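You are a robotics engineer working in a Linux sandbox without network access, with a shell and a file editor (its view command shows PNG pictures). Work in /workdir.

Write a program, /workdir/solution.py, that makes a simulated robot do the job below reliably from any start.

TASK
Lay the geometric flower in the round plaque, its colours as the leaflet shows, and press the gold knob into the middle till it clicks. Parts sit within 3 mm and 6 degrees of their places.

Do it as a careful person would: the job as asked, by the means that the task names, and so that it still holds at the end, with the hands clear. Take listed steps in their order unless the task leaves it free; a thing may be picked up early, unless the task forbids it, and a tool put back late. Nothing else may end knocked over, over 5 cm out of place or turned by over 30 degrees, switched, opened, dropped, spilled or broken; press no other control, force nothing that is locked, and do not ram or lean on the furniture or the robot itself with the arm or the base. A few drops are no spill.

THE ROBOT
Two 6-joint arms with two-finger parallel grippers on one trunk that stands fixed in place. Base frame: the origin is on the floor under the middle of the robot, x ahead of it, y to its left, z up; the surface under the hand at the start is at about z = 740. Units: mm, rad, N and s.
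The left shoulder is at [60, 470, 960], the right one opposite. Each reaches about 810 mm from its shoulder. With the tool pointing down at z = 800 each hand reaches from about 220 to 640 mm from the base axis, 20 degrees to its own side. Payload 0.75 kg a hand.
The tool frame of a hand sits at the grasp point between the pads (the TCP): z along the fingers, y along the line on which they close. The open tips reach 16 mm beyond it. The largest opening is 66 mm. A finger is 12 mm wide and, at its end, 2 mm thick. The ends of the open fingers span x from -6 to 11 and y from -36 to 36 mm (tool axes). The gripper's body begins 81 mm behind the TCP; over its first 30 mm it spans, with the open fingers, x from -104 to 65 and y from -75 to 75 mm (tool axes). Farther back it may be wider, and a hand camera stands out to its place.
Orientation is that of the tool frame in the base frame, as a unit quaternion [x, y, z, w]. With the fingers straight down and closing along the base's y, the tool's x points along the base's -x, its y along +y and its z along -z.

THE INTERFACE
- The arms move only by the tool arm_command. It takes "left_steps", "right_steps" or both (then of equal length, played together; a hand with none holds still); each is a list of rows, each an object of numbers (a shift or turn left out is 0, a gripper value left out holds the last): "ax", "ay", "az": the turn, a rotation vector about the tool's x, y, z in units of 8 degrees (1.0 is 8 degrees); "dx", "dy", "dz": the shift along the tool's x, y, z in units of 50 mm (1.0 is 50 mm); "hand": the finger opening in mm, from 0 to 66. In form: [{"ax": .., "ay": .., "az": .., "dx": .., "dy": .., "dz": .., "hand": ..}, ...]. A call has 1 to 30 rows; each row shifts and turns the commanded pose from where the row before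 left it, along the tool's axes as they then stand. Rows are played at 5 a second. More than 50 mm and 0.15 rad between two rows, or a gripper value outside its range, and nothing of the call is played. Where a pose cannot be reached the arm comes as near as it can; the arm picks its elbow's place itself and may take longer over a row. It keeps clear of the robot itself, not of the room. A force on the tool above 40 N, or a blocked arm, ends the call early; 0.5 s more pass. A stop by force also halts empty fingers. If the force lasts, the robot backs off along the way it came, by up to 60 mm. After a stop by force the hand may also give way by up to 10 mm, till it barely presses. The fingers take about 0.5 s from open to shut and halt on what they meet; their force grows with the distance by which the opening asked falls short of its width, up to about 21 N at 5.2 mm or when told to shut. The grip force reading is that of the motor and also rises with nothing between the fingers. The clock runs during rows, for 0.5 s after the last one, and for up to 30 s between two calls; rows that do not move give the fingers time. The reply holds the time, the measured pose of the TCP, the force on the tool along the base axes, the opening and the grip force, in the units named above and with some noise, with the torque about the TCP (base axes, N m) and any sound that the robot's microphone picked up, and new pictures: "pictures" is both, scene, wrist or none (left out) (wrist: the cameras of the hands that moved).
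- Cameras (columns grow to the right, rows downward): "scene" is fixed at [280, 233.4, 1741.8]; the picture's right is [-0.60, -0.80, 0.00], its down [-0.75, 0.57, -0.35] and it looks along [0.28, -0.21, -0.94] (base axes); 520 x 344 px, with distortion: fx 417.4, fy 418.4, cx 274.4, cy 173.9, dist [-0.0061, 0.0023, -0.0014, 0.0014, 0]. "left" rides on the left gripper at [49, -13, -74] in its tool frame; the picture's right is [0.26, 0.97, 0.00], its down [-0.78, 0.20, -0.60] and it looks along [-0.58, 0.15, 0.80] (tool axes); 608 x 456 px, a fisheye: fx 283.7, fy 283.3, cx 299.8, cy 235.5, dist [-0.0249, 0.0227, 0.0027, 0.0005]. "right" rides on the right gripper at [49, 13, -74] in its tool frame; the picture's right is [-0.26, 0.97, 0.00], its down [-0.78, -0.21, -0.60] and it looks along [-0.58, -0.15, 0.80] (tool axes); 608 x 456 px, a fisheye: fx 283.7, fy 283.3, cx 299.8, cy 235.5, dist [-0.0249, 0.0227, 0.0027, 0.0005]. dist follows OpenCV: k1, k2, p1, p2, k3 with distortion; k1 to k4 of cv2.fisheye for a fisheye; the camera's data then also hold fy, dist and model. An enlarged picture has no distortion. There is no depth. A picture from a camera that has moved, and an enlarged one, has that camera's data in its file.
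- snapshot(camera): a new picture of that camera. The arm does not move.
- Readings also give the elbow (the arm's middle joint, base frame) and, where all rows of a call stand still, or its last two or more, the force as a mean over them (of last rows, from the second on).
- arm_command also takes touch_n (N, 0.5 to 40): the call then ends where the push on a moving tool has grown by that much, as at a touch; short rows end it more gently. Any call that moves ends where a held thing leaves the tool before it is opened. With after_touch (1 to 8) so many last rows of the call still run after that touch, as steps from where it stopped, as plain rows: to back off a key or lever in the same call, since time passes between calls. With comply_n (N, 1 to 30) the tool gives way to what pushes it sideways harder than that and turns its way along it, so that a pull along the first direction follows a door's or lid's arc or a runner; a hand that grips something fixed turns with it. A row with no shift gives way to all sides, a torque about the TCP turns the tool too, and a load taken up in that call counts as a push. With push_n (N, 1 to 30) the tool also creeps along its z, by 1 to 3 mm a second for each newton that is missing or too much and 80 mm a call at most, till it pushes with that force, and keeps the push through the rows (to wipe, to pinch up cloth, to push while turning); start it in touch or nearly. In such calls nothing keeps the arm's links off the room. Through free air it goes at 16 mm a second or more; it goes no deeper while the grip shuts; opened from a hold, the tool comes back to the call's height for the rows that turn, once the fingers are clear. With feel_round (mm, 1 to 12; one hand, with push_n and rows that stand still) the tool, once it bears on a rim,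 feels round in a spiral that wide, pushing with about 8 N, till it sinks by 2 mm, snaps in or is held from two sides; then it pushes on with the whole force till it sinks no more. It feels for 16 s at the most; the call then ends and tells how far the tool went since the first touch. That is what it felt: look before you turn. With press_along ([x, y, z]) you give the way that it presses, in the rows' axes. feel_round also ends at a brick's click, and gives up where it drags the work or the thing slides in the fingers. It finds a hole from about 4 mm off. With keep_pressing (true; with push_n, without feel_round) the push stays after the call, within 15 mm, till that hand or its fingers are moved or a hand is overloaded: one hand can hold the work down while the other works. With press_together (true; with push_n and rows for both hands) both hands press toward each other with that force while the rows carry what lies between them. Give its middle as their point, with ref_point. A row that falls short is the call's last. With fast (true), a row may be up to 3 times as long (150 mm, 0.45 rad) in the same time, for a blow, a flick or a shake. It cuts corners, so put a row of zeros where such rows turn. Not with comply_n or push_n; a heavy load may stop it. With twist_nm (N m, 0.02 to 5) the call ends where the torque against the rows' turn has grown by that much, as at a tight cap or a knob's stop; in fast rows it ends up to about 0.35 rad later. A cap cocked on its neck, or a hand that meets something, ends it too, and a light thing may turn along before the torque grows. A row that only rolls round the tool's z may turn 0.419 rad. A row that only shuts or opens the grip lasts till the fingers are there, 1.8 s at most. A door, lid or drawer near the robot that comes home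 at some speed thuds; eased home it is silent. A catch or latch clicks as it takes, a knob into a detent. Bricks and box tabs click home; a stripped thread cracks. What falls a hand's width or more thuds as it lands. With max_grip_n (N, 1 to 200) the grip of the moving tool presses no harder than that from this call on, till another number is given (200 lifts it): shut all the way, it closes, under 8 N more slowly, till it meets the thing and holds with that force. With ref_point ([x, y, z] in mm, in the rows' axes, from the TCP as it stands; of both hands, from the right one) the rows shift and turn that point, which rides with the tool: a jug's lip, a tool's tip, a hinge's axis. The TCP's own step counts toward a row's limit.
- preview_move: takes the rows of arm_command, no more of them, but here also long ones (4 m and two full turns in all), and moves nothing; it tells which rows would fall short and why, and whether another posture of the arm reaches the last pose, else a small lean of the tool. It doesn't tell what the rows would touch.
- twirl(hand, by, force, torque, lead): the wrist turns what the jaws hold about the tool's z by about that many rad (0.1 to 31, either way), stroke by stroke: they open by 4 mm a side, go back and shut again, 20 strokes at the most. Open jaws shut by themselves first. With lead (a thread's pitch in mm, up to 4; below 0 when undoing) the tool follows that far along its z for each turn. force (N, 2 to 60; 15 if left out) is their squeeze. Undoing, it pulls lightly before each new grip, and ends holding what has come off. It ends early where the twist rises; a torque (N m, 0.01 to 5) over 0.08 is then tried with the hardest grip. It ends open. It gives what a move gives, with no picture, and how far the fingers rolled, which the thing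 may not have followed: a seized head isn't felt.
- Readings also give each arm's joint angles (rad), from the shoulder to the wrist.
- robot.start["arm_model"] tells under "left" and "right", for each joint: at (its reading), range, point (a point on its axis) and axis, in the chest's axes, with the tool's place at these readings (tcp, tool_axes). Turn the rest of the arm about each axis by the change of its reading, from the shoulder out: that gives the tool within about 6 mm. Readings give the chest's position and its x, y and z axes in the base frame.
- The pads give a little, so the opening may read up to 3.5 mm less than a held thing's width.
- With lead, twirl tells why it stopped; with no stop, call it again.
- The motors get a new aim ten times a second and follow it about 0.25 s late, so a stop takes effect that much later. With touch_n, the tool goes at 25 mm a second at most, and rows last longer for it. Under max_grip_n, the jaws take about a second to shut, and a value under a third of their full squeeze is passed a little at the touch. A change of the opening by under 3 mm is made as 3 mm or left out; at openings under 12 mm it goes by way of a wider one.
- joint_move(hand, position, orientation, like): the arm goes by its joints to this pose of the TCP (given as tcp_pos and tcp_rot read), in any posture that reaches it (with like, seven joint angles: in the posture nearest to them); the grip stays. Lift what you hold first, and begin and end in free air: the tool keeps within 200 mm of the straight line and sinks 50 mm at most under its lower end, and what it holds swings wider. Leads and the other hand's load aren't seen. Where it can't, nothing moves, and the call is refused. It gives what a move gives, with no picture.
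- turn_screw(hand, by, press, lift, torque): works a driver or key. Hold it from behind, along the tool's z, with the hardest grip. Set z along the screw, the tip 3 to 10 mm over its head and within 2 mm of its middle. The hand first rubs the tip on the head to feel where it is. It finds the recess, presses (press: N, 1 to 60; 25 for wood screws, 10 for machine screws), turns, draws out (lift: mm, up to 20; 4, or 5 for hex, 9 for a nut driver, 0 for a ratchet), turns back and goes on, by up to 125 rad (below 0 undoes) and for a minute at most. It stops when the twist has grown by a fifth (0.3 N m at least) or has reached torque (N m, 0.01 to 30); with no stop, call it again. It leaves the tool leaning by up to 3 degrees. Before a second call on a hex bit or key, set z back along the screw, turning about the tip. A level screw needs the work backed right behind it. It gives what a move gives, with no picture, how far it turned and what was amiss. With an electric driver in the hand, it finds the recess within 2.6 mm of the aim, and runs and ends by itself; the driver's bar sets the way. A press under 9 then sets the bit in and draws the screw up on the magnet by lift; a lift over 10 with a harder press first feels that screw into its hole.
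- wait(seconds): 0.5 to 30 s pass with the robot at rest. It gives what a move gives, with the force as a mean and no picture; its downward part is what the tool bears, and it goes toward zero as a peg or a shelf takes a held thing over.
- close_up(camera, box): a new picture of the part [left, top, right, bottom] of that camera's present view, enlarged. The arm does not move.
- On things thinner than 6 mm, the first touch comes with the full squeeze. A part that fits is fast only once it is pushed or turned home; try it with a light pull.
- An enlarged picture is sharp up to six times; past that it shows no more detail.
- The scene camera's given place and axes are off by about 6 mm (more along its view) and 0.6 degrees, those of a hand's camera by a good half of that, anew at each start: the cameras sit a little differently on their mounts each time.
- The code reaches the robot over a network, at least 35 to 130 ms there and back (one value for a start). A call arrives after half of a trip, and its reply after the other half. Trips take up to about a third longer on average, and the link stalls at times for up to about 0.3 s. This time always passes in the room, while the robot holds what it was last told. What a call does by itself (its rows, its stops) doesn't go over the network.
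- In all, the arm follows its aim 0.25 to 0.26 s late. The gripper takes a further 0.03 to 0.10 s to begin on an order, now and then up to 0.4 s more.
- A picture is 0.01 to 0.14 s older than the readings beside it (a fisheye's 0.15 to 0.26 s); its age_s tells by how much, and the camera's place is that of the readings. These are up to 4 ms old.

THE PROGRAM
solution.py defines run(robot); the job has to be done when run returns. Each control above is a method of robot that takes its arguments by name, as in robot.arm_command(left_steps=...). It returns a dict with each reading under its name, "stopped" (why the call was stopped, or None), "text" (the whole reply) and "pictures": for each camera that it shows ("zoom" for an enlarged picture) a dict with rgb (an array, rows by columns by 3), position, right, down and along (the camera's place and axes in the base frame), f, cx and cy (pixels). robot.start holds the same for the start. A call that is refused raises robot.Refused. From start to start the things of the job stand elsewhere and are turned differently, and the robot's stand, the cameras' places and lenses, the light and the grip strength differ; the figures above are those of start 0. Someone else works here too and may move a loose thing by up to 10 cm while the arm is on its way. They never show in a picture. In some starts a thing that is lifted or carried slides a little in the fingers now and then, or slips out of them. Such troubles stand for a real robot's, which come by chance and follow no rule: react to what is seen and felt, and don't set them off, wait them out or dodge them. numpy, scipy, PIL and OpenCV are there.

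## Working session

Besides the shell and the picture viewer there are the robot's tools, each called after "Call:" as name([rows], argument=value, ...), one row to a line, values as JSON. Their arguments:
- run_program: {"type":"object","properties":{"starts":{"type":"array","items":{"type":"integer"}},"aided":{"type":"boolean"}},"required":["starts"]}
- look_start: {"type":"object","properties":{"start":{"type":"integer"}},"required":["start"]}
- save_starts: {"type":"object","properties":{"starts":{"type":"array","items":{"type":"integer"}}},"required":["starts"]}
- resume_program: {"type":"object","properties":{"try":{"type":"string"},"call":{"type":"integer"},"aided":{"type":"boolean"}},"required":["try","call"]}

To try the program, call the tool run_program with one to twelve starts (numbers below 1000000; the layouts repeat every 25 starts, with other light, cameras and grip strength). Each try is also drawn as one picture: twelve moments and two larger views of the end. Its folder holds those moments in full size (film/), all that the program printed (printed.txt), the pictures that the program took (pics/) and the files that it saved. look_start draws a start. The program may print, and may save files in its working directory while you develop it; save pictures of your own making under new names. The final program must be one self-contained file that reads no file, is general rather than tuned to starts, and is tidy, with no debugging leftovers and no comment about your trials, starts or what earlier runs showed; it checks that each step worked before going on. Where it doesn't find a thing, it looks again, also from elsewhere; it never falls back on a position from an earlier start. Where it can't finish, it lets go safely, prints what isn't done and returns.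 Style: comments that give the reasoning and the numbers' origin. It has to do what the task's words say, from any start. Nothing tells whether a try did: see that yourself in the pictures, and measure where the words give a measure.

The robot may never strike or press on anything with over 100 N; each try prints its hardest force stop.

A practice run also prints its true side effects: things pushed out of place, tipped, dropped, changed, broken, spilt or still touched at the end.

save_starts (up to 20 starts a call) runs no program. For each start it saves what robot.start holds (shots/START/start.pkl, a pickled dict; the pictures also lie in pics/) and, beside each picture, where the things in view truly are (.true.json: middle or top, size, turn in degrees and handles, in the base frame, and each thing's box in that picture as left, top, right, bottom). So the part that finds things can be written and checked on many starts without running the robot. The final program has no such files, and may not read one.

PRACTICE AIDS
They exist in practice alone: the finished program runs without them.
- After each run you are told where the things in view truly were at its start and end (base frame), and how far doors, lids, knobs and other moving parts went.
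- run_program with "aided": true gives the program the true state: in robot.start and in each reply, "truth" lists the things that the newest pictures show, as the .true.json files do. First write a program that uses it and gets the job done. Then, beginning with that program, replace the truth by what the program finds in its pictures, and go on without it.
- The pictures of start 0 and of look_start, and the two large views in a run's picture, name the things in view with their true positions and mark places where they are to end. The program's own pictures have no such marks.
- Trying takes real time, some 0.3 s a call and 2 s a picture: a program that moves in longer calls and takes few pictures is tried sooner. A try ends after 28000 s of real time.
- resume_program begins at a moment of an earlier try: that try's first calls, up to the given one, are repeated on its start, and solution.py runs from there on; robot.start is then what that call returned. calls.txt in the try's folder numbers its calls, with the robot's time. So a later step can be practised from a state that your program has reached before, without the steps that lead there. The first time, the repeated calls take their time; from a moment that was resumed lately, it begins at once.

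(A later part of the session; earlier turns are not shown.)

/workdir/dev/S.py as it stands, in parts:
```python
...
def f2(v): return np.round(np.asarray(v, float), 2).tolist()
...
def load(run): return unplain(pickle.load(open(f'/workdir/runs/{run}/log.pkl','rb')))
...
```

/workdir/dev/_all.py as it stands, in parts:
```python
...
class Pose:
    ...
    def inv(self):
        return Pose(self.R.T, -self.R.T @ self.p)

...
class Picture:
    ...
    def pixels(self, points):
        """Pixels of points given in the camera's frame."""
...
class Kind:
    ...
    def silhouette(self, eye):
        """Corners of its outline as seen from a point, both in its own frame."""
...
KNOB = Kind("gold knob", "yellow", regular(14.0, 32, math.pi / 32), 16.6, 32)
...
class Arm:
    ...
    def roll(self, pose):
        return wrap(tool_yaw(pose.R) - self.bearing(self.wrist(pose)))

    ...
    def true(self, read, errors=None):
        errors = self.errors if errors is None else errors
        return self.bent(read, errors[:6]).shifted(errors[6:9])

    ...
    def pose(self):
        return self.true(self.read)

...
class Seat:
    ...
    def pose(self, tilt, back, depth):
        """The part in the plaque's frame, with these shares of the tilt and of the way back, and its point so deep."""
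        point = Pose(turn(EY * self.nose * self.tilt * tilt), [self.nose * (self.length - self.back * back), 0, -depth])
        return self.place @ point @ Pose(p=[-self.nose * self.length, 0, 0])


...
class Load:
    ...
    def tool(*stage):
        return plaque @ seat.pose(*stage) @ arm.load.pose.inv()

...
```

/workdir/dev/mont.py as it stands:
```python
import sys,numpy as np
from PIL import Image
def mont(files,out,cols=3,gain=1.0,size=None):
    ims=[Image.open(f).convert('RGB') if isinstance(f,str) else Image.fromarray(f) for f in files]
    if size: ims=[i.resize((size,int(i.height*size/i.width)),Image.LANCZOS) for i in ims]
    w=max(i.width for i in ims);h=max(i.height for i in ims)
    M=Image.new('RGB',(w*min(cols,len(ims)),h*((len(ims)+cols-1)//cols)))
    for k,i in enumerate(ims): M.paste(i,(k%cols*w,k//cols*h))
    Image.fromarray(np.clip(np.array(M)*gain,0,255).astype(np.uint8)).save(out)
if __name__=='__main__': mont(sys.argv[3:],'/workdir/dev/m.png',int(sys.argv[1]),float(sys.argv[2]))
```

```bash
cd /workdir/dev; cat src/50_arm.py src/75_slide.py src/90_run.py
```

```text
class Trouble(Exception):
    """A step did not go as planned."""


class Link:
    """The robot's controls, with an ear on every reply."""

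    def __init__(self, robot):
        self.robot, self.start, self.clicks = robot, robot.start, 0

    def call(self, control, **arguments):
        try:
            reply = getattr(self.robot, control)(**arguments)
        except self.robot.Refused as refusal:
            raise Trouble(f"the robot refused a call: {refusal}") from refusal
        self.clicks += len(re.findall(r"heard:.*(?:snap|click)", reply["text"]))
        return reply

    def picture(self, camera, box, white):
        if box is None:
            return Picture(self.call("snapshot", camera=camera)["pictures"][camera], white)
        return Picture(self.call("close_up", camera=camera, box=[int(v) for v in box])["pictures"]["zoom"], white)


POINTING_DOWN = np.diag([-1.0, 1.0, -1.0])
FINGERTIP = np.array([0.0, 0.0, 16.0])
# Outer points of the hand in the tool's frame: the fingers' rails, the camera, the box opposite, the wrist.
GRIPPER_BODY = np.array([(x, y * side, z) for side in (-1, 1) for x, y, z in
                         ((25, 75, -81), (-25, 75, -81), (65, 25, -74), (-104, 30, -100), (40, 40, -160), (-40, 40, -160))])
STAND_FRONT, STAND_TOP = 172.0, 875.0
STIFFNESS = 1e3 * np.array([80, 330, 300, 30, 115, 30])


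def swing(start, end):
    """The shortest rotation from one unit vector to another."""
    axis = np.cross(start, end)
    return turn(axis * math.atan2(np.linalg.norm(axis), start @ end) / (np.linalg.norm(axis) + 1e-12))


def tool_axes(yaw, fingers=-EZ):
    """Tool orientation with the fingers along a vector and the camera looking toward yaw."""
    return swing(-EZ, fingers) @ turn(EZ * yaw) @ POINTING_DOWN


def tool_yaw(R):
    return heading(-(swing(R[:, 2], -EZ) @ R)[:, 0])


class Arm:
    def __init__(self, link, side):
        self.link, self.side = link, side
        start = link.start
        model = start["arm_model"][side]
        points = np.array(model["point"])
        self.shoulder = points[1] + start["chest position"]
        self.upper, self.fore, self.hand = (
            np.linalg.norm(b - a) for a, b in ((points[1], points[3]), (points[3], points[5]), (points[5], model["tcp"])))
        upper_arm = unit(points[3] - points[1])
        self.lowest_elbow = math.asin(upper_arm[2]) - (model["range"][1][1] - model["at"][1])
        self.errors = np.zeros(15)
        self.white, self.load = None, None
        self.take(start)
        self.aim, self.slack, self.sag = self.read, np.zeros(6), np.zeros(6)
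        self.mount = self.read.inv() @ Picture(start["pictures"][side]).pose

    def take(self, reply):
        self.read = Pose(Rotation.from_quat(reply[self.side + "_tcp_rot"]).as_matrix(), reply[self.side + "_tcp_pos"])
        self.width = reply[self.side + "_width"]
        self.force = np.array(reply[self.side + "_contact_force"])

    def wrist(self, pose):
        return pose.p - self.hand * pose.R[:, 2]

    def stretch(self, pose):
        return np.linalg.norm(self.wrist(pose) - self.shoulder)

    def bearing(self, point):
        return heading(np.asarray(point)[:2] - self.shoulder[:2])

    def roll(self, pose):
        return wrap(tool_yaw(pose.R) - self.bearing(self.wrist(pose)))

    def joints(self, pose):
        """A point and the direction of each joint's axis, with the elbow up."""
        wrist = self.wrist(pose)
        span = self.stretch(pose)
        out = (wrist - self.shoulder) / span
        across = unit(np.cross(EZ, out))
        along = min((span ** 2 + self.upper ** 2 - self.fore ** 2) / (2 * span), self.upper - 1)
        elbow = self.shoulder + along * out + math.sqrt(self.upper ** 2 - along ** 2) * np.cross(out, across)
        forearm, fingers = unit(wrist - elbow), pose.R[:, 2]
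        return [(self.shoulder, EZ), (self.shoulder, across), (elbow, across),
                (wrist, forearm), (wrist, unit(np.cross(forearm, fingers))), (wrist, fingers)]

    def within_reach(self, read, margin=0.0):
        """Whether the joints can take this pose; margin is an angle left to the shoulder's stop."""
        if self.stretch(read) > self.upper + self.fore - 8 - 200 * margin or abs(self.roll(read)) > 2.9 - 3 * margin:
            return False
        body = read(GRIPPER_BODY)
        if ((body[:, 0] < STAND_FRONT) & (body[:, 2] < STAND_TOP)).any():
            return False
        _, (_, across), (elbow, _), (_, forearm), (_, wrist_axis), (_, fingers) = self.joints(read)
        # With the fingers in line with the forearm, two of the wrist's joints fall together.
        bend, spin = math.atan2(np.cross(forearm, fingers) @ across, forearm @ fingers), heading(wrist_axis @ read.R[:, [1, 0]])
        if not 0.2 + margin < bend < 2.0 or abs(spin) > 3.0 - 3 * margin:
            return False
        return math.asin((elbow[2] - self.shoulder[2]) / self.upper) > self.lowest_elbow + 0.01 + margin

    def reaches(self, pose, margin=0.04):
        return self.within_reach(self.reading(pose), margin)

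    def reaching(self, point, yaw=None, margin=0.06, least=0.0):
        """A tool pose at this point that leans outward no more than it has to."""
        out = self.bearing(point)
        for lean in np.arange(least, 0.8, 0.035):
            fingers = math.sin(lean) * level(out) - math.cos(lean) * EZ
            pose = Pose(tool_axes(out if yaw is None else yaw, fingers), point)
            if self.reaches(pose, margin):
                return pose
        raise Trouble(f"a place is beyond the {self.side} arm's reach")

    def tips_at(self, point, yaw, margin):
        """The same, with the fingertips at the point."""
        pose = self.reaching(point + EZ * FINGERTIP[2], yaw, margin + 0.01)
        return pose.shifted(point - pose(FINGERTIP))

    def jacobian(self, read):
        return np.array([np.r_[np.cross(axis, read.p - point), axis] for point, axis in self.joints(read)]).T

    def joint_changes(self, start, end):
        """How far each joint turns from a pose to one nearby."""
        return np.linalg.solve(self.jacobian(start), np.r_[end.p - start.p, turn_vector(end.R @ start.R.T)])

    def bent(self, read, angles):
        """The pose after each joint has turned by a small angle."""
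        fix = Pose()
        for (point, axis), angle in zip(self.joints(read), angles):
            R = turn(axis * angle)
            fix = fix @ Pose(R, point - R @ point)
        return fix @ read

    def dead_band(self, read):
        """How far each joint trails its aim by friction; at the shoulder this grows with the load."""
        return np.array([0.002, 2.8e-5 * np.linalg.norm((read.p - self.shoulder)[:2]), 0.005, 0.002, 0.002, 0.002])

    def true(self, read, errors=None):
        errors = self.errors if errors is None else errors
        return self.bent(read, errors[:6]).shifted(errors[6:9])

    def reading(self, pose):
        read = pose
        for _ in range(3):
            read = read @ self.true(read).inv() @ pose
        return read

    def camera_mount(self, errors):
        return Pose(turn(errors[9:12]) @ self.mount.R, self.mount.p + errors[12:15])

    @property
    def pose(self):
        return self.true(self.read)

    @property
    def lag(self):
        return self.read.p - self.aim.p

    def route(self, start, end, step):
        """Poses on a straight line; the roll is blended against the arm's plane, so never through its stop."""
        rolls = self.roll(start), self.roll(end)
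        lean = turn_vector(swing(start.R[:, 2], end.R[:, 2]))
        swung = abs(wrap(self.bearing(self.wrist(end)) - self.bearing(self.wrist(start))) + rolls[1] - rolls[0])
        count = max(1, math.ceil(np.linalg.norm(end.p - start.p) / step), math.ceil(math.hypot(swung, np.linalg.norm(lean)) / 0.115))
        poses = []
        for s in np.arange(1, count + 1) / count:
            p, fingers = start.p + s * (end.p - start.p), turn(s * lean) @ start.R[:, 2]
            yaw = self.bearing(p - self.hand * fingers) + rolls[0] + s * (rolls[1] - rolls[0])
            poses.append(Pose(tool_axes(yaw, fingers), p))
        return poses

    def rows(self, aims):
        """Rows of arm_command that lead through these aims, one a row unless a step is too long."""
        rows, last = [], self.aim
        for aim in aims:
            step = last.inv() @ aim
            spin = turn_vector(step.R)
            parts = max(1, math.ceil(np.linalg.norm(spin) / 0.145), math.ceil(np.linalg.norm(step.p) / 48))
            for k in range(parts):
                values = np.r_[turn(-spin * k / parts) @ step.p / 50, np.degrees(spin) / 8] / parts
                rows.append(dict(zip(("dx", "dy", "dz", "ax", "ay", "az"), map(float, values))))
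            last = aim
        return rows

    def play(self, aims, grip=None, rest=0):
        play({self: aims}, grip, rest)

    def move(self, *poses, step=35, grip=None, rest=0):
        aims = [self.aim]
        for pose in poses:
            aims += self.route(aims[-1], self.reading(pose), step)
        self.play(aims[1:], grip, rest)
        if rest:
            self.note_sag(1)

    def steer(self, *poses, force=None, step=8, grip=None):
        """Bring the tool itself, not just its aim, through these poses; force is what it shall push with."""
        reads, aims, slack = [self.read], [], self.slack
        for pose in poses:
            reads += self.route(reads[-1], self.reading(pose), step)
        for last, read in zip(reads, reads[1:]):
            slack = np.clip(slack - self.joint_changes(last, read) / 0.001, -1, 1)
            bend = 0 if force is None else self.jacobian(read)[:3].T @ force / STIFFNESS
            aims.append(self.bent(read, bend - self.sag - slack * self.dead_band(read)))
        self.play(aims, grip, rest=3)
        keep('steer', side=self.side, goal=reads[-1], start=reads[0], read=self.read, aim=self.aim, sag=self.sag.copy(), slack=self.slack.copy(), force=force, stretch=self.stretch(reads[-1]), F=self.force)
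        if force is None:
            self.note_sag(0.6)

    def note_sag(self, weight):
        sag = self.joint_changes(self.aim, self.read) - self.slack * self.dead_band(self.read)
        self.sag += weight * (sag / max(1, abs(sag).max() / 0.05) - self.sag)

    def feel_down(self, most):
        """After a move downward, go on down till the hand stops following; False if it met nothing.

        The arm gives by 1 mm for 2.3 N, so steps of 4 mm end with a push of 6 to 15 N.
        """
        for _ in range(math.ceil(most / 4)):
            height = self.read.p[2]
            self.play([self.aim.shifted(-4 * EZ)], rest=3)
            note('feel', f1(height - self.read.p[2]), f1(self.force))
            if height - self.read.p[2] < 1.5:
                return True
        return False

    def set_grip(self, width):
        self.play([], width, rest=2)

    def look(self, box=None):
        """A picture of the hand's camera; its pose is the true one as far as it is known."""
        picture = self.link.picture(self.side, box, self.white)
        picture.read = picture.pose @ self.mount.inv()
        picture.tool = self.true(picture.read)
        picture.pose = picture.tool @ self.camera_mount(self.errors)
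        return picture


def play(moves, grip=None, rest=0):
    """Send one arm or both through their aims; rest rows of standing still let them catch up."""
    rows = {arm: arm.rows(aims) for arm, aims in moves.items()}
    count = max(map(len, rows.values())) + rest
    for arm_rows in rows.values():
        arm_rows += [{"dx": 0.0} for _ in range(count - len(arm_rows))]
        if grip is not None:
            arm_rows[0]["hand"] = float(grip)
    link = next(iter(moves)).link
    for k in range(0, count, 30):
        reply = link.call("arm_command", **{arm.side + "_steps": rows[arm][k:k + 30] for arm in moves})
        for arm in moves:
            arm.take(reply)
        if reply["stopped"] or "out of reach" in reply["text"]:
            for arm in moves:
                arm.aim = arm.read
            raise Trouble(reply["stopped"] or "a hand fell short of its way")
    for arm, aims in moves.items():
        for aim in aims:
            arm.slack = np.clip(arm.slack - arm.joint_changes(arm.aim, aim) / arm.dead_band(aim), -1, 1)
            arm.aim = aim
def segment_distances(points, a, b):
    s = np.clip((points - a) @ (b - a) / ((b - a) @ (b - a) + 1e-9), 0, 1)
    return np.linalg.norm(points - a - s[:, None] * (b - a), axis=1)


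def arm_for(table, kind):
    """The arm on whose side most loose parts of a kind lie."""
    return table.left if sum(pose.p[1] for other, pose in table.loose if other is kind) > 0 else table.right


def working_place(table):
    """Where the plaque should lie for the arms to reach all pockets, with a free way there."""
    obstacles = np.vstack([table.wood] + [pose(lifted(kind.outline))[:, :2] for kind, pose in table.loose])
    rings = [(arm_for(table, kind), WIDE_RING if kind.turns == 1 else SLIM_RING + 20) for kind in KINDS]

    def cost(goal):
        gap = segment_distances(obstacles, table.plaque.p[:2], goal).min(initial=999) - PLAQUE_RADIUS
        return max(apart(goal, arm.shoulder) + ring for arm, ring in rings) + 2 * max(0, 14 - gap)

    goal = min((np.array([x, y], float) for x in range(362, 400, 6) for y in range(-60, 70, 5)), key=cost)
    return Pose.flat(*goal, PLAQUE_Z, table.plaque.yaw)


def pushing_pose(arm, tips, resting):
    """For drawing, the hands turn their narrow camera sides to each other; for pushing, the cameras face the plaque."""
    return arm.tips_at(tips, np.sign(arm.shoulder[1]) * (1.1 if resting else 0.1), 0.06)


def set_fingers(table, spots, resting):
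    """Lower each hand's closed fingertips at its spot in the plaque's frame: onto a pocket's floor, or half way down the rim."""
    plaque = table.plaque
    for arm, spot in zip(table.arms, spots):
        table.unpark(arm)
        table.travel(arm, pushing_pose(arm, plaque(spot) + EZ * 50, resting), grip=66)
    for arm, spot in zip(table.arms, spots):
        arm.steer(pushing_pose(arm, plaque(spot) + EZ * 28, resting))
        seen = table.see_plaque(arm.look())
        if apart(seen.p, plaque.p) > 20:
            raise Trouble("the plaque has been moved")
        top = pushing_pose(arm, seen(spot), resting)
        arm.steer(top.shifted(EZ * 16), grip=0)
        if resting:
            arm.steer(top.shifted(-EZ * POCKET_DEPTH), force=-3 * EZ, step=5)
        else:
            arm.steer(top.shifted(-EZ * PLAQUE_HEIGHT / 2), force=NO_FORCE, step=5)
        note('fingers', f1(arm.pose.p - top.p), f1(arm.lag), f1(math.degrees(math.pi - arm.pose.tilt)))
        if arm.pose.p[2] > top.p[2] - 3:
            raise Trouble("the fingers came down on the plaque's top")


def slide(table, goal, resting):
    """Move the plaque to a goal with both hands' fingertips, against its friction of about 15 N.

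    One arm alone is too soft across its plane for that; two brace each other. They still trail by
    centimetres, so each stroke adds what is missing. It ends early if a finger rides up or an arm is held back.
    """
    arms = table.arms

    def tips():
        return np.array([arm.pose(FINGERTIP) for arm in arms])

    starts = tips()
    ways = (goal @ table.plaque.inv())(starts) - starts
    ways += (10 if resting else 28) * unit(ways)  # the room between the fingers and what they push on
    length = np.linalg.norm(ways, axis=1).max()
    leans = [pushing_pose(arm, start, resting).R for arm, start in zip(arms, starts)]
    for count in range(int(length / 15) + 6):
        now = tips()
        done = ((now - starts) * ways).sum() / (ways * ways).sum() * length
        note('slide', f1(done), f1(now), [(f1(a.lag), f1(a.force)) for a in arms])
        if done > length - 3 or max(np.linalg.norm(arm.lag) for arm in arms) > 62 or (now - starts)[:, 2].max() > 7:
            break
        wanted = starts + ways * min(1, (done + 25) / length)
        # The plaque fixes the distance between the hands, so they are moved as one rigid body.
        spin = wrap(heading(wanted[0] - wanted[1]) - heading(now[0] - now[1]))
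        strokes = (wanted - now).mean(0) + 0.5 * spin * np.cross(EZ, now - now.mean(0))
        # The first pull lifts resting fingers by 2 mm; to press them down any further would only add friction.
        strokes[:, 2] = -1.0 * (count < 2) if resting else 0.7 * (wanted - now)[:, 2]
        moves = {}
        for k, arm in enumerate(arms):
            lean = pushing_pose(arm, wanted[k], resting).R
            change, leans[k] = turn_vector(lean @ leans[k].T), lean
            moves[arm] = [Pose(turn(s * change) @ arm.aim.R, arm.aim(FINGERTIP) + s * strokes[k]) @ Pose(p=-FINGERTIP)
                          for s in (1 / 3, 2 / 3, 1)]
        play(moves, rest=2)
    # The load is taken off before the fingers rise, or they would spring forward.
    play({arm: arm.route(arm.aim, arm.read.shifted(-3 * unit(way)), 15) for arm, way in zip(arms, ways)}, rest=2)
    play({arm: [arm.aim.shifted(EZ * z) for z in (15, 30, 45, 60)] for arm in arms})
    table.stale = True


def draw_in(table):
    """Draw the plaque to its working place by two empty outer pockets. True once it is there, or as near as it gets."""
    plaque = table.plaque
    if not table.drawn:
        table.home, table.goal = plaque, working_place(table)
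    travel = table.goal.p - plaque.p
    spots = [POCKETS[k][1]([8, 0, 0]) for k in range(6, 12) if k not in table.seated]
    pairs = [(a, b) for a in spots for b in spots if (plaque(a) - plaque(b))[1] > 150]
    note('DRAW', f1(plaque.p), f1(math.degrees(plaque.yaw)), 'goal', f1(table.goal.p), f1(math.degrees(table.goal.yaw)))
    there = np.linalg.norm(travel) < 15 + 10 * table.drawn and abs(wrap(plaque.yaw - table.goal.yaw)) < 0.3
    if there or not pairs or table.draws >= 6:
        return True
    table.draws += 1

    def cost(pair):
        """The arms pull best side by side and at about 530 mm from their shoulders."""
        points = plaque(pair) + travel / 2
        return sum(abs(apart(p, arm.shoulder) - 530) for p, arm in zip(points, table.arms)) + 0.3 * np.ptp(points[:, 0])

    set_fingers(table, min(pairs, key=cost), True)
    table.drawn += 1
    slide(table, table.goal, True)
    return False


def push_back(table):
    """Push the plaque back to where it was found. True once it is there."""
    travel = table.home.p - table.plaque.p
    note('BACK', f1(table.plaque.p), f1(math.degrees(table.plaque.yaw)), 'home', f1(table.home.p), f1(math.degrees(table.home.yaw)))
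    if np.linalg.norm(travel) < 28:
        return True
    # At 50 degrees to each side the fingers cradle the disc, and each arm pushes along its stiff plane.
    behind = math.pi + np.clip(0.6 * heading(travel), -0.3, 0.3) - table.plaque.yaw
    set_fingers(table, [(PLAQUE_RADIUS + 14) * level(behind + side) for side in (-0.87, 0.87)], False)
    slide(table, table.plaque.shifted(travel), False)
    return False
def free_hands(table):
    """Lay down what a hand still holds, and bring the fingers clear of the work."""
    for arm in table.arms:
        if is_holding(arm):
            put_down(table, arm)
        elif arm not in table.parked:
            table.let_go(arm)


def persist(table, tries, step, *arguments):
    """Repeat a step till it says that it is done. After any trouble, free the hands and look afresh."""
    reason = "a step did not come to its end"
    for _ in range(tries):
        try:
            if table.stale:
                free_hands(table)
                table.survey()
            if step(table, *arguments):
                return
        except Trouble as trouble:
            print("Looking again:", trouble)
            note('TROUBLE', trouble)
            reason, table.stale = str(trouble), True
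    raise Trouble(reason)


def read_leaflet(table):
    """Learn which colour belongs in which pocket. The plaque looks the same after a sixth of a turn."""
    def pictures():
        yield table.scene.look(leaflet_plane(y)(lifted(np.array([(-190, -340), (-190, 60), (60, 60), (60, -340)]))))
        yield table.scene.look()
        yield from table.lookouts(table.arms)

    y = table.plaque.p[1]
    for picture in pictures():
        flower = read_flower(picture, y)
        if flower:
            yaw, table.pattern = flower
            table.plaque = nearest_turn(table.plaque, yaw)
            table.hands = {kind: arm_for(table, kind) for kind in KINDS}
            return True
    raise Trouble("the leaflet cannot be read")


def calibrate_arm(table, arm):
    calibrate(table.use(arm), table.plaque)
    return True


def lay_next(table, kinds):
    """Lay one more part, in the leaflet's order. True when none is left."""
    kind = next((kind for kind in kinds if table.open_pockets(kind)), None)
    if kind is None:
        return True
    if draw_in(table):
        lay(table, kind)
    return False


def make_flower(table):
    persist(table, 4, read_leaflet)
    for arm in table.arms:
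        persist(table, 4, calibrate_arm, arm)
    table.stale = True
    persist(table, 36, lay_next, KINDS[:4])
    # Each look from above checks all pockets again; what has come out is laid anew.
    table.stale = True
    persist(table, 10, lay_next, KINDS)
    persist(table, 4, press_knob)
    persist(table, 8, lay_next, KINDS)


def run(robot):
    table = Table(robot)
    try:
        make_flower(table)
    except Trouble as trouble:
        print("Giving up:", trouble)
    table.stale = True
    try:
        persist(table, 4, push_back if table.home else lambda table: True)
    except Trouble as trouble:
        print("The plaque could not be put back:", trouble)
    missing = [kind.name for kind in KINDS for _ in table.open_pockets(kind)]
    if not table.pattern or missing:
        print("Not laid:", ", ".join(missing) or "all parts")
    if not table.clicked:
        print("The knob has not clicked.")
    elif not missing:
        print("The flower is laid and the knob has clicked.")
```

```bash
cd /workdir/dev; cat src/65_grasp.py src/60_scene.py src/55_calib.py; cat S.py dbg.py build.py
```

```text
TIP_HEIGHT = 8.5
# Points of an open finger, from its pad outward: it tapers from 9 mm to 3 mm over its last 26 mm.
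FINGER = np.array([(x, y, z) for x in (-7, 2, 11) for z, thick in ((16, 3), (8, 5), (0, 7), (-10, 9)) for y in (0, thick)], float)


def grasp_pose(kind, flip, pitch):
    """The tool in a part's frame: pads on its flats, leaning along its length."""
    R = turn(EY * pitch) @ tool_axes(flip)
    return Pose(R, EZ * (TIP_HEIGHT + 1.5 * kind.round + 3 * abs(math.sin(pitch))) - R @ FINGERTIP)


class Grasp:
    """A way to take a part: the tool in the part's frame as it comes, and once the pads have squared the part."""

    def __init__(self, kind, flip, pitch, yaw, twist, roll, gap):
        self.key, self.lengthwise = (flip, pitch), yaw != 0 and not kind.round
        self.hold = Pose(turn(EZ * yaw * self.lengthwise)) @ grasp_pose(kind, flip, pitch)
        extent = (lifted(kind.outline) @ turn(EZ * (yaw + twist)))[:, 1]
        self.width, self.opening = np.ptp(extent), min(66.0, np.ptp(extent) + 2 * gap)
        middle = level(yaw + twist + math.pi / 2) * (extent.max() + extent.min()) / 2
        R = turn(EZ * (yaw + twist)) @ turn(EX * roll) @ grasp_pose(kind, flip, pitch).R
        self.approach = Pose(R, self.hold(FINGERTIP) + middle - R @ FINGERTIP)
        self.cost = 3 * pitch ** 2 + 4 * abs(twist) + 7 * abs(roll) + 3 * self.lengthwise + 0.15 * (8 - gap)


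def all_grasps(kind):
    """A petal turns square between closing pads from 20 degrees off. Its pointed ends give no such hold."""
    if kind is KNOB:
        ways = [(yaw, 0, 0) for yaw in np.arange(9) * math.pi / 9]
    else:
        ways = ([(0, twist, roll) for twist in (0, -0.17, 0.17, -0.35, 0.35) for roll in (0, -0.17, 0.17)]
                + [(math.pi / 2, 0, roll) for roll in (0, -0.12, 0.12)])
    grasps = [Grasp(kind, flip, pitch, *way, gap)
              for flip in (0, math.pi) for pitch in np.radians(np.arange(-48, 49, 4)) for way in ways for gap in (8, 4.5)]
    return sorted(grasps, key=lambda grasp: grasp.cost)


def body_is_clear(tool, top):
    return tool(GRIPPER_BODY)[:, 2].min() > top


def finger_room(tool, opening, parts):
    """Least sideways distance between the open fingers and these parts."""
    points = tool(np.vstack([(FINGER + [0, opening / 2, 0]) * [1, side, 1] for side in (-1, 1)]))
    room = 99.0
    for kind, pose in parts:
        local = pose.inv()(points)
        local = local[local[:, 2] < kind.height + 4]
        room = ((local[:, None, :2] - kind.outline) * kind.normals).sum(2).max(1).min(initial=room)
    return room


class Seat:
    """A part's way into a pocket: pointed end first, like a foot into a shoe.

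    The pocket leaves 0.5 mm a side, and the arm comes to rest about 1 mm from where it is sent. But held
    back by 4 mm, a dipped point has over 2 mm of room a side; pushed forward, it is centred by the pocket's
    corner, and as the part comes level its sides follow.
    """

    def __init__(self, kind, index, yaw, nose):
        self.index, self.nose = index, nose
        self.place = POCKETS[index][1] @ Pose.flat(0, 0, 0, yaw)
        self.length = (kind.outline[:, 0] * nose).max()
        # With the point 4.5 mm deep, the part's widest place then meets the rim.
        self.tilt = min(0.15, 4.5 / (self.length + 5))
        self.back = 3.0 if kind.round else 4.0

    def pose(self, tilt, back, depth):
        """The part in the plaque's frame, with these shares of the tilt and of the way back, and its point so deep."""
        point = Pose(turn(EY * self.nose * self.tilt * tilt), [self.nose * (self.length - self.back * back), 0, -depth])
        return self.place @ point @ Pose(p=[-self.nose * self.length, 0, 0])


def all_seats(kind, index):
    """The knob may go in at each sixth of a turn: the fingers then stand between the petals' points."""
    if kind.turns == 1:
        return [Seat(kind, index, 0, -1)]
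    turns = 6 if kind is KNOB else 2
    return [Seat(kind, index, k * 2 * math.pi / turns, nose) for k in range(turns) for nose in (-1, 1)]


def strain(arm, tool):
    """The cost of a nearly straight elbow, with which the arm follows its aim badly."""
    return 0.02 * max(0, arm.stretch(tool) - 570)


def best_seat(arm, plaque, seats, hold):
    """The seat that a part, held like this, can be brought into with the hand most upright; or None."""
    best = None, 9.0
    for seat in seats:
        tools = [plaque @ seat.pose(*stage) @ hold for stage in ((1, 1, 3), (0, 0, POCKET_DEPTH))]
        cost = max(math.pi - tool.tilt + strain(arm, tool) for tool in tools) + 0.05 * abs(arm.roll(tools[1]))
        if cost < best[1] and all(body_is_clear(tool, PLAQUE_Z + 20) and arm.reaches(tool, 0.06) for tool in tools):
            best = seat, cost
    return best[0]


def choose_grasp(arm, kind, pose, others, plaque, seats):
    """The cheapest grasp, and whether it leads straight into a seat. If not, the part has to be laid down nearer."""
    leads, best = {}, (None, False, 99.0)
    others = [(k, p) for k, p in others if np.linalg.norm(p.p - pose.p) < 90]
    for grasp in kind.grasps:
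        if grasp.cost >= best[2]:
            break
        tool = pose @ grasp.approach
        if not (body_is_clear(tool, TABLE_Z + 28) and arm.reaches(tool, 0.03)):
            continue
        if not grasp.lengthwise and grasp.key not in leads:
            leads[grasp.key] = best_seat(arm, plaque, seats, grasp.hold) is not None
        direct = not grasp.lengthwise and leads[grasp.key]
        cost = grasp.cost + (0 if direct else 3) + strain(arm, tool) + 0.6 * max(0, 4 - finger_room(tool, grasp.opening, others))
        if cost < best[2]:
            best = grasp, direct, cost
    return best


for _kind in KINDS:
    _kind.grasps = all_grasps(_kind)
class SceneCamera:
    """The fixed camera. Its given pose is put right once, by the plaque lying level on the table."""

    def __init__(self, link):
        self.link, self.fix, self.white = link, Pose(), None
        self.whole = Picture(link.start["pictures"]["scene"])

    def look(self, points=None):
        """The whole view, or the part around these points enlarged."""
        box = None
        if points is not None:
            uv = self.whole.pixels((self.fix @ self.whole.pose).inv()(points))
            size = np.array(self.whole.rgb.shape[1::-1])
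            low = np.clip(uv.min(0), 0, size - 40)
            box = np.r_[low, np.clip(uv.max(0), low + 40, size)]
        picture = self.link.picture("scene", box, self.white)
        picture.pose = self.fix @ picture.pose
        return picture

    def area(self, xs, ys):
        return self.look(np.array([(x, y, TABLE_Z + 14) for x in xs for y in ys]))

    def plaque(self, yaw, filled):
        """The plaque's pose, with a yaw near this one, and an enlarged picture of it; or None."""
        rough = search_plaque(self.look(), PLAQUE_Z, np.array([250, 700]), np.array([-280, 320]), yaw, filled)
        picture = self.area(*(rough.p[k] + np.array([-135, 135]) for k in (0, 1)))
        pose, agree = fit_plaque(picture, picture.pose.inv() @ rough, (6, 5, 4, 4, 2.5, 1.5, 0.8, 0.6))
        seen = picture.pose @ pose
        note('scene plaque', agree, f1(seen.p), f1(eul(seen))); keep('scene', pic=picture, filled=list(filled), seen=seen)
        if agree < 130 or seen.tilt > 0.1 or abs(seen.p[2] - PLAQUE_Z) > 45:
            return None
        eye = picture.pose.p
        along = (seen.p - eye) * (PLAQUE_Z - seen.p[2]) / (seen.p[2] - eye[2])
        if self.white is None:
            self.white = grout_white(picture, seen)
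            self.fix = flattened(seen.shifted(along)) @ seen.inv()
            picture.white = self.white
        # In the picture handed on, the plaque lies exactly at the pose that is reported.
        plaque = flattened(seen.shifted(along))
        picture.pose = plaque @ pose.inv()
        return plaque, picture

    def parts(self):
        """All parts in view, as (kind, rough pose), from three enlarged strips of the table."""
        found = []
        for middle in (-370, 0, 370):
            xs, ys = (215, 730), (middle - 230, middle + 230)
            picture = self.area(xs, ys)
            for colour in ("yellow", "teal", "blue", "green"):
                found += spot_parts(picture, colour, xs, ys, TABLE_Z + 5)
        parts = []
        for kind, pose, _ in sorted(found, key=lambda f: -f[2]):
            if all(np.linalg.norm(pose.p[:2] - other.p[:2]) > 24 for _, other in parts):
                parts.append((kind, pose))
        return parts

    def wood(self, plaque):
        """Points of the boards."""
        picture = self.look()
        view = TopView(picture, picture.pose.inv() @ Pose.flat(0, 0, TABLE_Z + 6), (230, 730), (-480, 560), 5.0)
        r, g, b = np.moveaxis(np.log(view.rgb / self.white + 0.04), -1, 0)
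        mask = (r - g > 0.06) & (b - g < -0.12) & (np.linalg.norm(view.xy - plaque.p[:2], axis=2) > PLAQUE_RADIUS + 8)
        return view.xy[cv2.morphologyEx(mask.astype(np.uint8), cv2.MORPH_OPEN, np.ones((4, 4))) > 0]


def parking_poses(arm, eye):
    """Folded poses of an arm, first those that hide least of the work from the eye."""
    work = np.array([[530, 330], [530, 110], [530, -110], [530, -330], [370, 0]])

    def hidden(pose):
        elbow = arm.joints(pose)[2][0]
        points = np.array([pose.p, pose([-104, 0, -95]), arm.wrist(pose), (elbow + arm.wrist(pose)) / 2, elbow])
        shadow = eye + (points - eye) * (eye[2] - TABLE_Z) / np.maximum(eye[2] - points[:, 2:], 1)
        return np.maximum(0, 300 - np.linalg.norm(shadow[:, None, :2] - work, axis=2)).sum()

    bearings = -np.sign(arm.shoulder[1]) * np.radians([0, 25, 50, 70])
    return sorted((Pose(tool_axes(b), arm.shoulder + 220 * level(b) + EZ * 80) for b in bearings), key=hidden)
def nearest_turn(pose, yaw):
    """The same plaque pose, turned by sixths so that its yaw is nearest to this one."""
    return pose @ Pose.flat(0, 0, 0, SIXTH * round(wrap(yaw - pose.yaw) / SIXTH))


def see_plaque(picture, expected, ranges, filled=()):
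    """The plaque's pose in the base frame as this picture has it, or None."""
    to_camera = picture.pose.inv()
    for span in ranges:
        guess = expected
        if span:
            guess = search_plaque(picture, expected.p[2], *(expected.p[k] + np.array([-span, span]) for k in (0, 1)), expected.yaw, filled)
        pose, agree = fit_plaque(picture, to_camera @ guess, (5, 4, 4, 2.5, 1.5, 0.8, 0.6) if span else (3, 2, 1.2, 0.8, 0.6))
        found = picture.pose @ pose
        note('plaque', span, agree, f1(found.p - expected.p), f1(eul(expected.inv() @ found)))
        if agree >= (130 if span else 95) and found.tilt < 0.15 and abs(found.p[2] - expected.p[2]) < 25:
            return nearest_turn(found, expected.yaw)
    return None


def fit_errors(arm, views, plaque, touch=None):
    """Joint offsets, base shift and camera mount that make all views agree on one plaque pose."""
    spread = np.r_[[0.04] * 6, [6.0] * 3, 0.007, 0.007, 0.001, [3.0] * 3]

    def misses(errors):
        mount, out = arm.camera_mount(errors), []
        for read, seen in views:
            camera = arm.true(read, errors) @ mount
            expected = plaque @ seen.inv()
            out += [(camera.p - expected.p) / 0.5, turn_vector(camera.R @ expected.R.T) / 0.002]
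        if touch:
            out.append([(mount @ touch).inv()(FINGERTIP)[2] / 0.1])
        return np.concatenate(out + [errors / spread])

    fit = least_squares(misses, arm.errors, x_scale=spread, loss="soft_l1", f_scale=2)
    errors = fit.x
    note(arm.side, 'dq', f2(np.degrees(errors[:6])), 'shift', f1(errors[6:9]), 'cam', f2(np.degrees(errors[9:12])), f1(errors[12:]), 'res', f1(abs(fit.fun[:6 * len(views)].reshape(-1, 6)).max(0)))
    if abs(fit.fun[:6 * len(views)]).max() > 8:
        raise Trouble("the views of the plaque do not agree")
    return fit.x


def grout_white(picture, plaque):
    """What white looks like to this camera: the lightest pixels of the mosaic are its grout."""
    rgb = TopView(picture, picture.pose.inv() @ plaque, (-85, 85), (-85, 85), 0.7).rgb.reshape(-1, 3)
    return rgb[rgb.min(1) >= np.percentile(rgb.min(1), 94)].mean(0)


def flattened(plaque):
    return Pose.flat(*plaque.p[:2], PLAQUE_Z, plaque.yaw)


def calibrate(arm, plaque):
    """Find where the hand and its camera truly are, from six views of the plaque and one touch on it."""
    def view(ranges):
        picture = arm.look()
        seen = see_plaque(picture, plaque, ranges)
        if seen is None:
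            raise Trouble("the plaque is not where it was seen")
        if arm.white is None:
            arm.white = grout_white(picture, seen)
        return picture.read, picture.pose.inv() @ seen

    arm.errors = np.zeros(15)
    bearing = arm.bearing(plaque.p)
    out, side = level(bearing), level(bearing + math.pi / 2)
    middle = plaque.p - out * max(0, (plaque.p - arm.shoulder) @ out - 545)
    views = []
    for ahead, aside, height, roll, lean in ((-40, 0, 130, 0, 0), (0, 60, 90, -2, 0), (20, 0, 80, 0, 0.25),
                                             (0, -60, 90, 2, 0), (-70, 0, 70, 0.6, -0.1), (0, 0, 70, -0.6, 0)):
        point = middle + ahead * out + aside * side + height * EZ
        point[0] = max(point[0], 300)
        arm.move(arm.reaching(point, bearing + roll, 0.03, lean), grip=66, rest=3)
        views.append(view((30, 15)))
    arm.errors = fit_errors(arm, views, plaque)
    # The views leave the fingertips' height open by about 7 mm, as the camera's mount is not exact.
    # They are set down on the olive ring, which has flat tiles 30 mm wide between the pockets.
    spots = [p for p in (plaque(89 * level(k * SIXTH)) for k in range(6)) if p[0] > 300]
    spot = min(spots, key=lambda p: np.linalg.norm(p - arm.shoulder))
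    top = arm.tips_at(spot, heading(plaque.p - spot), 0.1)
    arm.steer(top.shifted(EZ * 35), top.shifted(EZ * 10), step=15, grip=20)
    if not arm.feel_down(28):
        raise Trouble("the fingers did not touch the plaque")
    note('pressed', f1(arm.pose.p - top.p), f1(arm.lag), f1(arm.force))
    _, touch = view((0, 10))
    arm.move(top.shifted(EZ * 70), grip=66)
    arm.errors = fit_errors(arm, views, plaque, touch)
import build as _b, pickle, json, time, glob, sys
from PIL import Image
from mont import mont
_s=_b.source(); open('/workdir/dev/_all.py','w').write(_s)
exec(compile(_s,'/workdir/dev/_all.py','exec'))
def note(*a): pass
def keep(*a,**k): pass
def f1(v): return np.round(np.asarray(v, float), 1).tolist()
def f2(v): return np.round(np.asarray(v, float), 2).tolist()
np.set_printoptions(precision=2,suppress=True,linewidth=200)
def eul(P): return np.degrees(Rotation.from_matrix(P.R).as_euler('xyz'))
def unplain(v):
    if isinstance(v,tuple) and len(v) and isinstance(v[0],str) and v[0]=='Pose': return Pose(v[1],v[2])
    if isinstance(v,tuple) and len(v) and isinstance(v[0],str) and v[0]=='Picture':
        p=Picture.__new__(Picture); p.__dict__.update({k:unplain(x) for k,x in v[1].items()}); return p
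    if isinstance(v,list): return [unplain(x) for x in v]
    if isinstance(v,dict): return {k:unplain(x) for k,x in v.items()}
    return v
def load(run): return unplain(pickle.load(open(f'/workdir/runs/{run}/log.pkl','rb')))
def truth_of(n):
    out={}
    for c in ('scene','left','right'):
        t=json.load(open(f'/workdir/shots/{n}/pics/000_{c}.true.json')); t=t['things'] if isinstance(t,dict) else t
        for x in t: out[(x['name'],tuple(x['centre']))]=x
    return list(out.values())
def overlay(pic,kind,pose,im=None,col=(255,0,255),up=1):
    im=(pic.rgb.copy() if up==1 else cv2.resize(pic.rgb,None,fx=up,fy=up,interpolation=cv2.INTER_CUBIC)) if im is None else im
    c=kind.silhouette(pose.inv().p); pts=np.vstack([np.linspace(a,b,5) for a,b in zip(c,np.roll(c,-1,0))])
    uv=(pic.pixels(pose(pts))+.5)*up-.5; cv2.polylines(im,[np.int32(uv*16)],True,col,1,cv2.LINE_AA,4); return im
KN={k.name:k for k in KINDS}
def pic_file(path, white=None):
    d=json.load(open(path[:-4]+'.json')); d['rgb']=np.array(Image.open(path).convert('RGB')); return Picture(d,white)
import pickle
LOG = []; NOTES = []; SPY = []
BUDGET = 1400
class Budget(BaseException): pass
def note(*a): NOTES.append(f'{SPY[0].n if SPY else 0} ' + ' '.join(map(str, a)))
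class Spy:
    def __init__(s, robot):
        SPY[:] = [s]; s.r = robot; s.start = robot.start; s.Refused = robot.Refused; s.n = 0; s.t = 0; s.truth = robot.start.get('truth')
    def __getattr__(s, name):
        f = getattr(s.r, name)
        def g(**kw):
            if s.n > BUDGET: raise Budget()
            r = f(**kw); s.n += 1; s.t = r.get('time_s', s.t)
            if s.n == 1: note('KEYS', [k for k in r if not k.startswith(('left', 'right'))])
            if r.get('truth'): s.truth = r['truth']
            if r.get('stopped'): print('   STOPPED', s.n, r['stopped'][:70]); note('STOPPED', r['stopped'])
            odd = [l for l in r['text'].split('\n') if not l.startswith(('left_', 'right_', 'time_s', 'chest', 'left joints', 'right joints', 'stopped', 'taken')) and 'it has an f' not in l and l.strip()]
            if odd and name != 'preview_move': note('TEXT', odd, [k for k in r if not k.startswith(('left', 'right'))])
            return r
        return g
def f1(v): return np.round(np.asarray(v, float), 1).tolist()
def f2(v): return np.round(np.asarray(v, float), 2).tolist()
def eul(P): return np.degrees(Rotation.from_matrix(P.R).as_euler('xyz'))
def plain(v):
    if isinstance(v, Pose): return ('Pose', v.R, v.p)
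    if isinstance(v, Picture): return ('Picture', {k: plain(x) for k, x in v.__dict__.items() if k in ('rgb','pose','focal','middle','fisheye','dist','read','tool','white')})
    if isinstance(v, (list, tuple)): return [plain(x) for x in v]
    if isinstance(v, dict): return {k: plain(x) for k, x in v.items()}
    return v
def keep(tag, **kw): LOG.append(dict(tag=tag, n=SPY[0].n if SPY else 0, **plain(kw)))
def dump(): pickle.dump(LOG, open('log.pkl', 'wb')); open('notes.txt', 'w').write('\n'.join(NOTES) + '\n')
_run = run
def run(robot):
    try: _run(Spy(robot))
    finally: print('calls', SPY[0].n, 't', SPY[0].t); dump()
import glob,sys
def source(upto=99,extra=()):
    fs=[f for f in sorted(glob.glob('/workdir/dev/src/*.py')) if int(f.split('/')[-1][:2])<=upto]
    return '\n\n\n'.join(open(f).read().strip('\n') for f in fs+list(extra))+'\n'
if __name__=='__main__':
    a=sys.argv[1:]; upto=int(a[0]) if a else 99
    s=source(upto,a[1:]); compile(s,'solution.py','exec')
    open('/workdir/solution.py','w').write(s)
```

```bash
cd /workdir/dev; cat > k1.py <<'E'
from S import *
ims=[]
for run in ['020_start4','020_start10','020_start8']:
    L=load(run)
    for e in L:
        if e.get('name')=='gold knob': print(run,e['n'],e['tag'],e['pic'].rgb.shape, f2(e.get('share',0)))
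E
python3 k1.py | head -80; grep -n "knob" ../runs/020_start8/notes.txt | cut -c1-170 | head -40; python3 - <<'E'
import json
t=json.load(open('/workdir/shots/0/pics/000_scene.true.json'))
t=t['things'] if isinstance(t,dict) else t
for x in t:
    if 'knob' in x['name']: print(x)
E
```

```text
020_start4 428 find (456, 608, 3) 0.67
020_start4 432 find (456, 608, 3) 0.65
020_start4 438 held (608, 608, 3) 0.65
020_start4 441 held (608, 608, 3) 0.67
020_start4 452 held (608, 608, 3) 0.65
020_start4 455 held (608, 608, 3) 0.77
020_start4 463 held (608, 608, 3) 0.71
020_start4 466 held (608, 608, 3) 0.69
020_start4 481 find (456, 608, 3) 1.0
020_start4 484 find (456, 608, 3) 0.71
020_start4 490 held (608, 608, 3) 0.63
020_start4 493 held (608, 608, 3) 0.73
020_start4 502 held (608, 608, 3) 0.77
020_start4 505 held (608, 608, 3) 0.79
020_start4 514 held (608, 608, 3) 0.75
020_start4 517 held (608, 608, 3) 0.77
020_start4 533 find (456, 608, 3) 1.0
020_start4 536 find (456, 608, 3) 0.98
020_start4 542 held (608, 608, 3) 0.69
020_start4 545 held (608, 608, 3) 0.65
020_start4 556 seated (456, 608, 3) 0.0
020_start4 567 find (456, 608, 3) 0.69
020_start4 570 find (456, 608, 3) 0.9
020_start4 576 held (608, 608, 3) 0.88
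020_start4 579 held (608, 608, 3) 0.97
020_start4 590 seated (456, 608, 3) 0.0
020_start4 605 seated (347, 520, 3) 0.0
020_start4 611 seated (347, 520, 3) 0.0
020_start4 637 seated (347, 520, 3) 0.0
020_start4 663 seated (347, 520, 3) 0.0
020_start4 692 seated (347, 520, 3) 0.0
020_start10 436 find (456, 608, 3) 0.94
020_start10 440 find (456, 608, 3) 0.81
020_start10 447 held (608, 608, 3) 0.69
020_start10 451 held (608, 608, 3) 0.67
020_start10 465 seated (456, 608, 3) 0.0
020_start10 476 find (456, 608, 3) 0.69
020_start10 479 find (456, 608, 3) 0.73
020_start10 486 held (608, 608, 3) 0.56
020_start10 490 held (608, 608, 3) 0.67
020_start10 497 held (608, 608, 3) 0.75
020_start10 500 held (608, 608, 3) 0.48
020_start10 508 held (608, 608, 3) 0.69
020_start10 512 held (608, 608, 3) 0.77
020_start10 536 find (456, 608, 3) 0.96
020_start10 539 find (456, 608, 3) 0.83
020_start10 545 held (608, 608, 3) 0.58
020_start10 548 held (608, 608, 3) 0.69
020_start10 557 held (608, 608, 3) 0.63
020_start10 560 held (608, 608, 3) 0.75
020_start10 567 held (608, 608, 3) 0.48
020_start10 570 held (608, 608, 3) 0.77
020_start10 582 seated (456, 608, 3) 0.0
020_start10 593 find (456, 608, 3) 0.6
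020_start10 604 find (456, 608, 3) 0.6
020_start10 631 find (456, 608, 3) 0.6
020_start10 658 find (456, 608, 3) 0.6
020_start10 685 find (456, 608, 3) 0.65
020_start10 688 find (456, 608, 3) 0.83
020_start10 704 find (456, 608, 3) 0.73
020_start10 707 find (456, 608, 3) 0.77
020_start10 713 held (608, 608, 3) 0.88
020_start10 716 held (608, 608, 3) 0.67
020_start10 727 seated (456, 608, 3) 0.0
020_start10 754 find (456, 608, 3) 0.94
020_start10 757 find (456, 608, 3) 0.9
020_start10 763 held (608, 608, 3) 0.62
020_start10 766 held (608, 608, 3) 0.67
020_start10 773 held (608, 608, 3) 0.63
020_start10 776 held (608, 608, 3) 0.69
020_start10 783 held (608, 608, 3) 0.71
020_start10 786 held (608, 608, 3) 0.75
020_start8 457 find (456, 608, 3) 0.83
020_start8 460 find (456, 608, 3) 1.0
020_start8 476 find (456, 608, 3) 0.65
020_start8 480 find (456, 608, 3) 0.67
020_start8 486 held (608, 608, 3) 0.63
020_start8 489 held (608, 608, 3) 0.69
020_start8 501 seated (456, 608, 3) 0.0
020_start8 514 seated (347, 520, 3) 0.0
390:457 find gold knob [688.1, 304.5, 741.3] [0.0, -0.0, 15.9] 0.63
392:457 find gold knob [688.7, 304.5, 742.7] [-5.7, -9.9, 27.3] 0.83
394:457 find gold knob [688.1, 304.5, 741.3] [0.0, -0.0, 5.0] 0.6
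396:457 find gold knob [688.7, 304.5, 742.1] [-2.1, -8.4, 10.2] 0.67
397:457 PLAN gold knob pocket 12 direct True lengthwise False [0.0, 0.21] cost 0.1 opening 44.0
399:460 find gold knob [683.1, 303.9, 744.4] [0.3, 3.5, 18.0] 1.0
425:476 find gold knob [697.4, 304.0, 741.2] [-0.7, -7.7, 19.3] 0.63
427:476 find gold knob [697.5, 304.1, 740.8] [1.9, -6.3, 8.5] 0.65
429:476 find gold knob [696.5, 303.6, 741.2] [0.0, -0.0, 5.7] 0.54
431:476 find gold knob [696.7, 304.7, 741.2] [5.1, -1.8, 9.7] 0.65
432:476 PLAN gold knob pocket 12 direct True lengthwise False [3.14, 0.35] cost 0.4 opening 44.0
437:480 find gold knob [696.9, 302.2, 740.4] [0.0, 0.0, -0.9] 0.58
439:480 find gold knob [696.9, 302.2, 740.3] [0.0, -0.0, 7.9] 0.6
441:480 find gold knob [696.8, 302.4, 740.5] [-0.0, 0.0, -4.4] 0.62
443:480 find gold knob [697.4, 302.7, 740.0] [3.9, 0.0, -12.9] 0.67
477:501 seated gold knob [0.3, -0.9, 0.2] 2.9 0.61 aside 1.1
506:514 seated gold knob [-4.3, -6.1, 10.2] 0.6 0.98 aside 0.2
520:520 seated gold knob [-4.1, -5.7, 9.5] -1.2 0.93 aside 0.2
575:553 seated gold knob [-4.4, -3.5, 7.6] -0.2 0.86 aside 0.2
616:579 seated gold knob [-4.7, -3.7, 8.1] 4.8 0.89 aside 0.2
658:606 seated gold knob [-2.2, -1.6, 3.6] -2.5 0.86 aside 0.2
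{'name': 'gold knob', 'centre': [579.0, 258.0, 756.0], 'size': [28.0, 28.0, 21.0], 'yaw': 131.0, 'tilt': 0, 'foot_top_z': [746.0, 767.0], 'box': [182, 223, 193, 235]}
```

```bash
cd /workdir/dev; cat > k2.py <<'E'
from S import *
def crop(pic,pose_c,half_mm=26,size=300,draw=True,kind=KNOB):
    c=pose_c([0,0,9]); uv=pic.pixels(c[None])[0]; r=half_mm*pic.focal[0]/np.linalg.norm(c)
    M=np.array([[size/2/r,0,size/2-uv[0]*size/2/r],[0,size/2/r,size/2-uv[1]*size/2/r]])
    im=cv2.warpAffine(pic.rgb,M,(size,size),flags=cv2.INTER_CUBIC)
    if draw:
        cs=kind.silhouette(pose_c.inv().p); pts=np.vstack([np.linspace(a,b,3) for a,b in zip(cs,np.roll(cs,-1,0))])
        p=pic.pixels(pose_c(pts))@M[:,:2].T+M[:,2]
        for q in p[::2]: cv2.circle(im,tuple(np.int32(q)),1,(255,0,255),-1)
    return im
if __name__=='__main__':
  ims=[]
  for run,ns in [('020_start4',(428,432,438,441,481,556,570,579,590)),('020_start10',(440,447,465,479,500,582,593,688)),('020_start8',(457,460,480))]:
    L=load(run)
    for e in L:
        if e.get('name')=='gold knob' and e['n'] in ns:
            pic=e['pic']
            if e['tag']=='find': P=pic.pose.inv()@(e['best'] or e['rough'])
            elif e['tag']=='held': P=pic.pose.inv()@pic.tool@e['held']
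            else: P=pic.pose.inv()@e['place']
            im=crop(pic,P,kind=KNOB.sunk if e['tag']=='seated' else KNOB); cv2.putText(im,f"{run[-2:]} {e['n']} {e['tag']}",(3,14),0,0.5,(255,255,255),1); ims.append(im)
  rows=[np.hstack(ims[k:k+5]) for k in range(0,20,5)]
  Image.fromarray(np.vstack(rows)).save('m.png')
E
python3 k2.py
```

```text
(no output)
```

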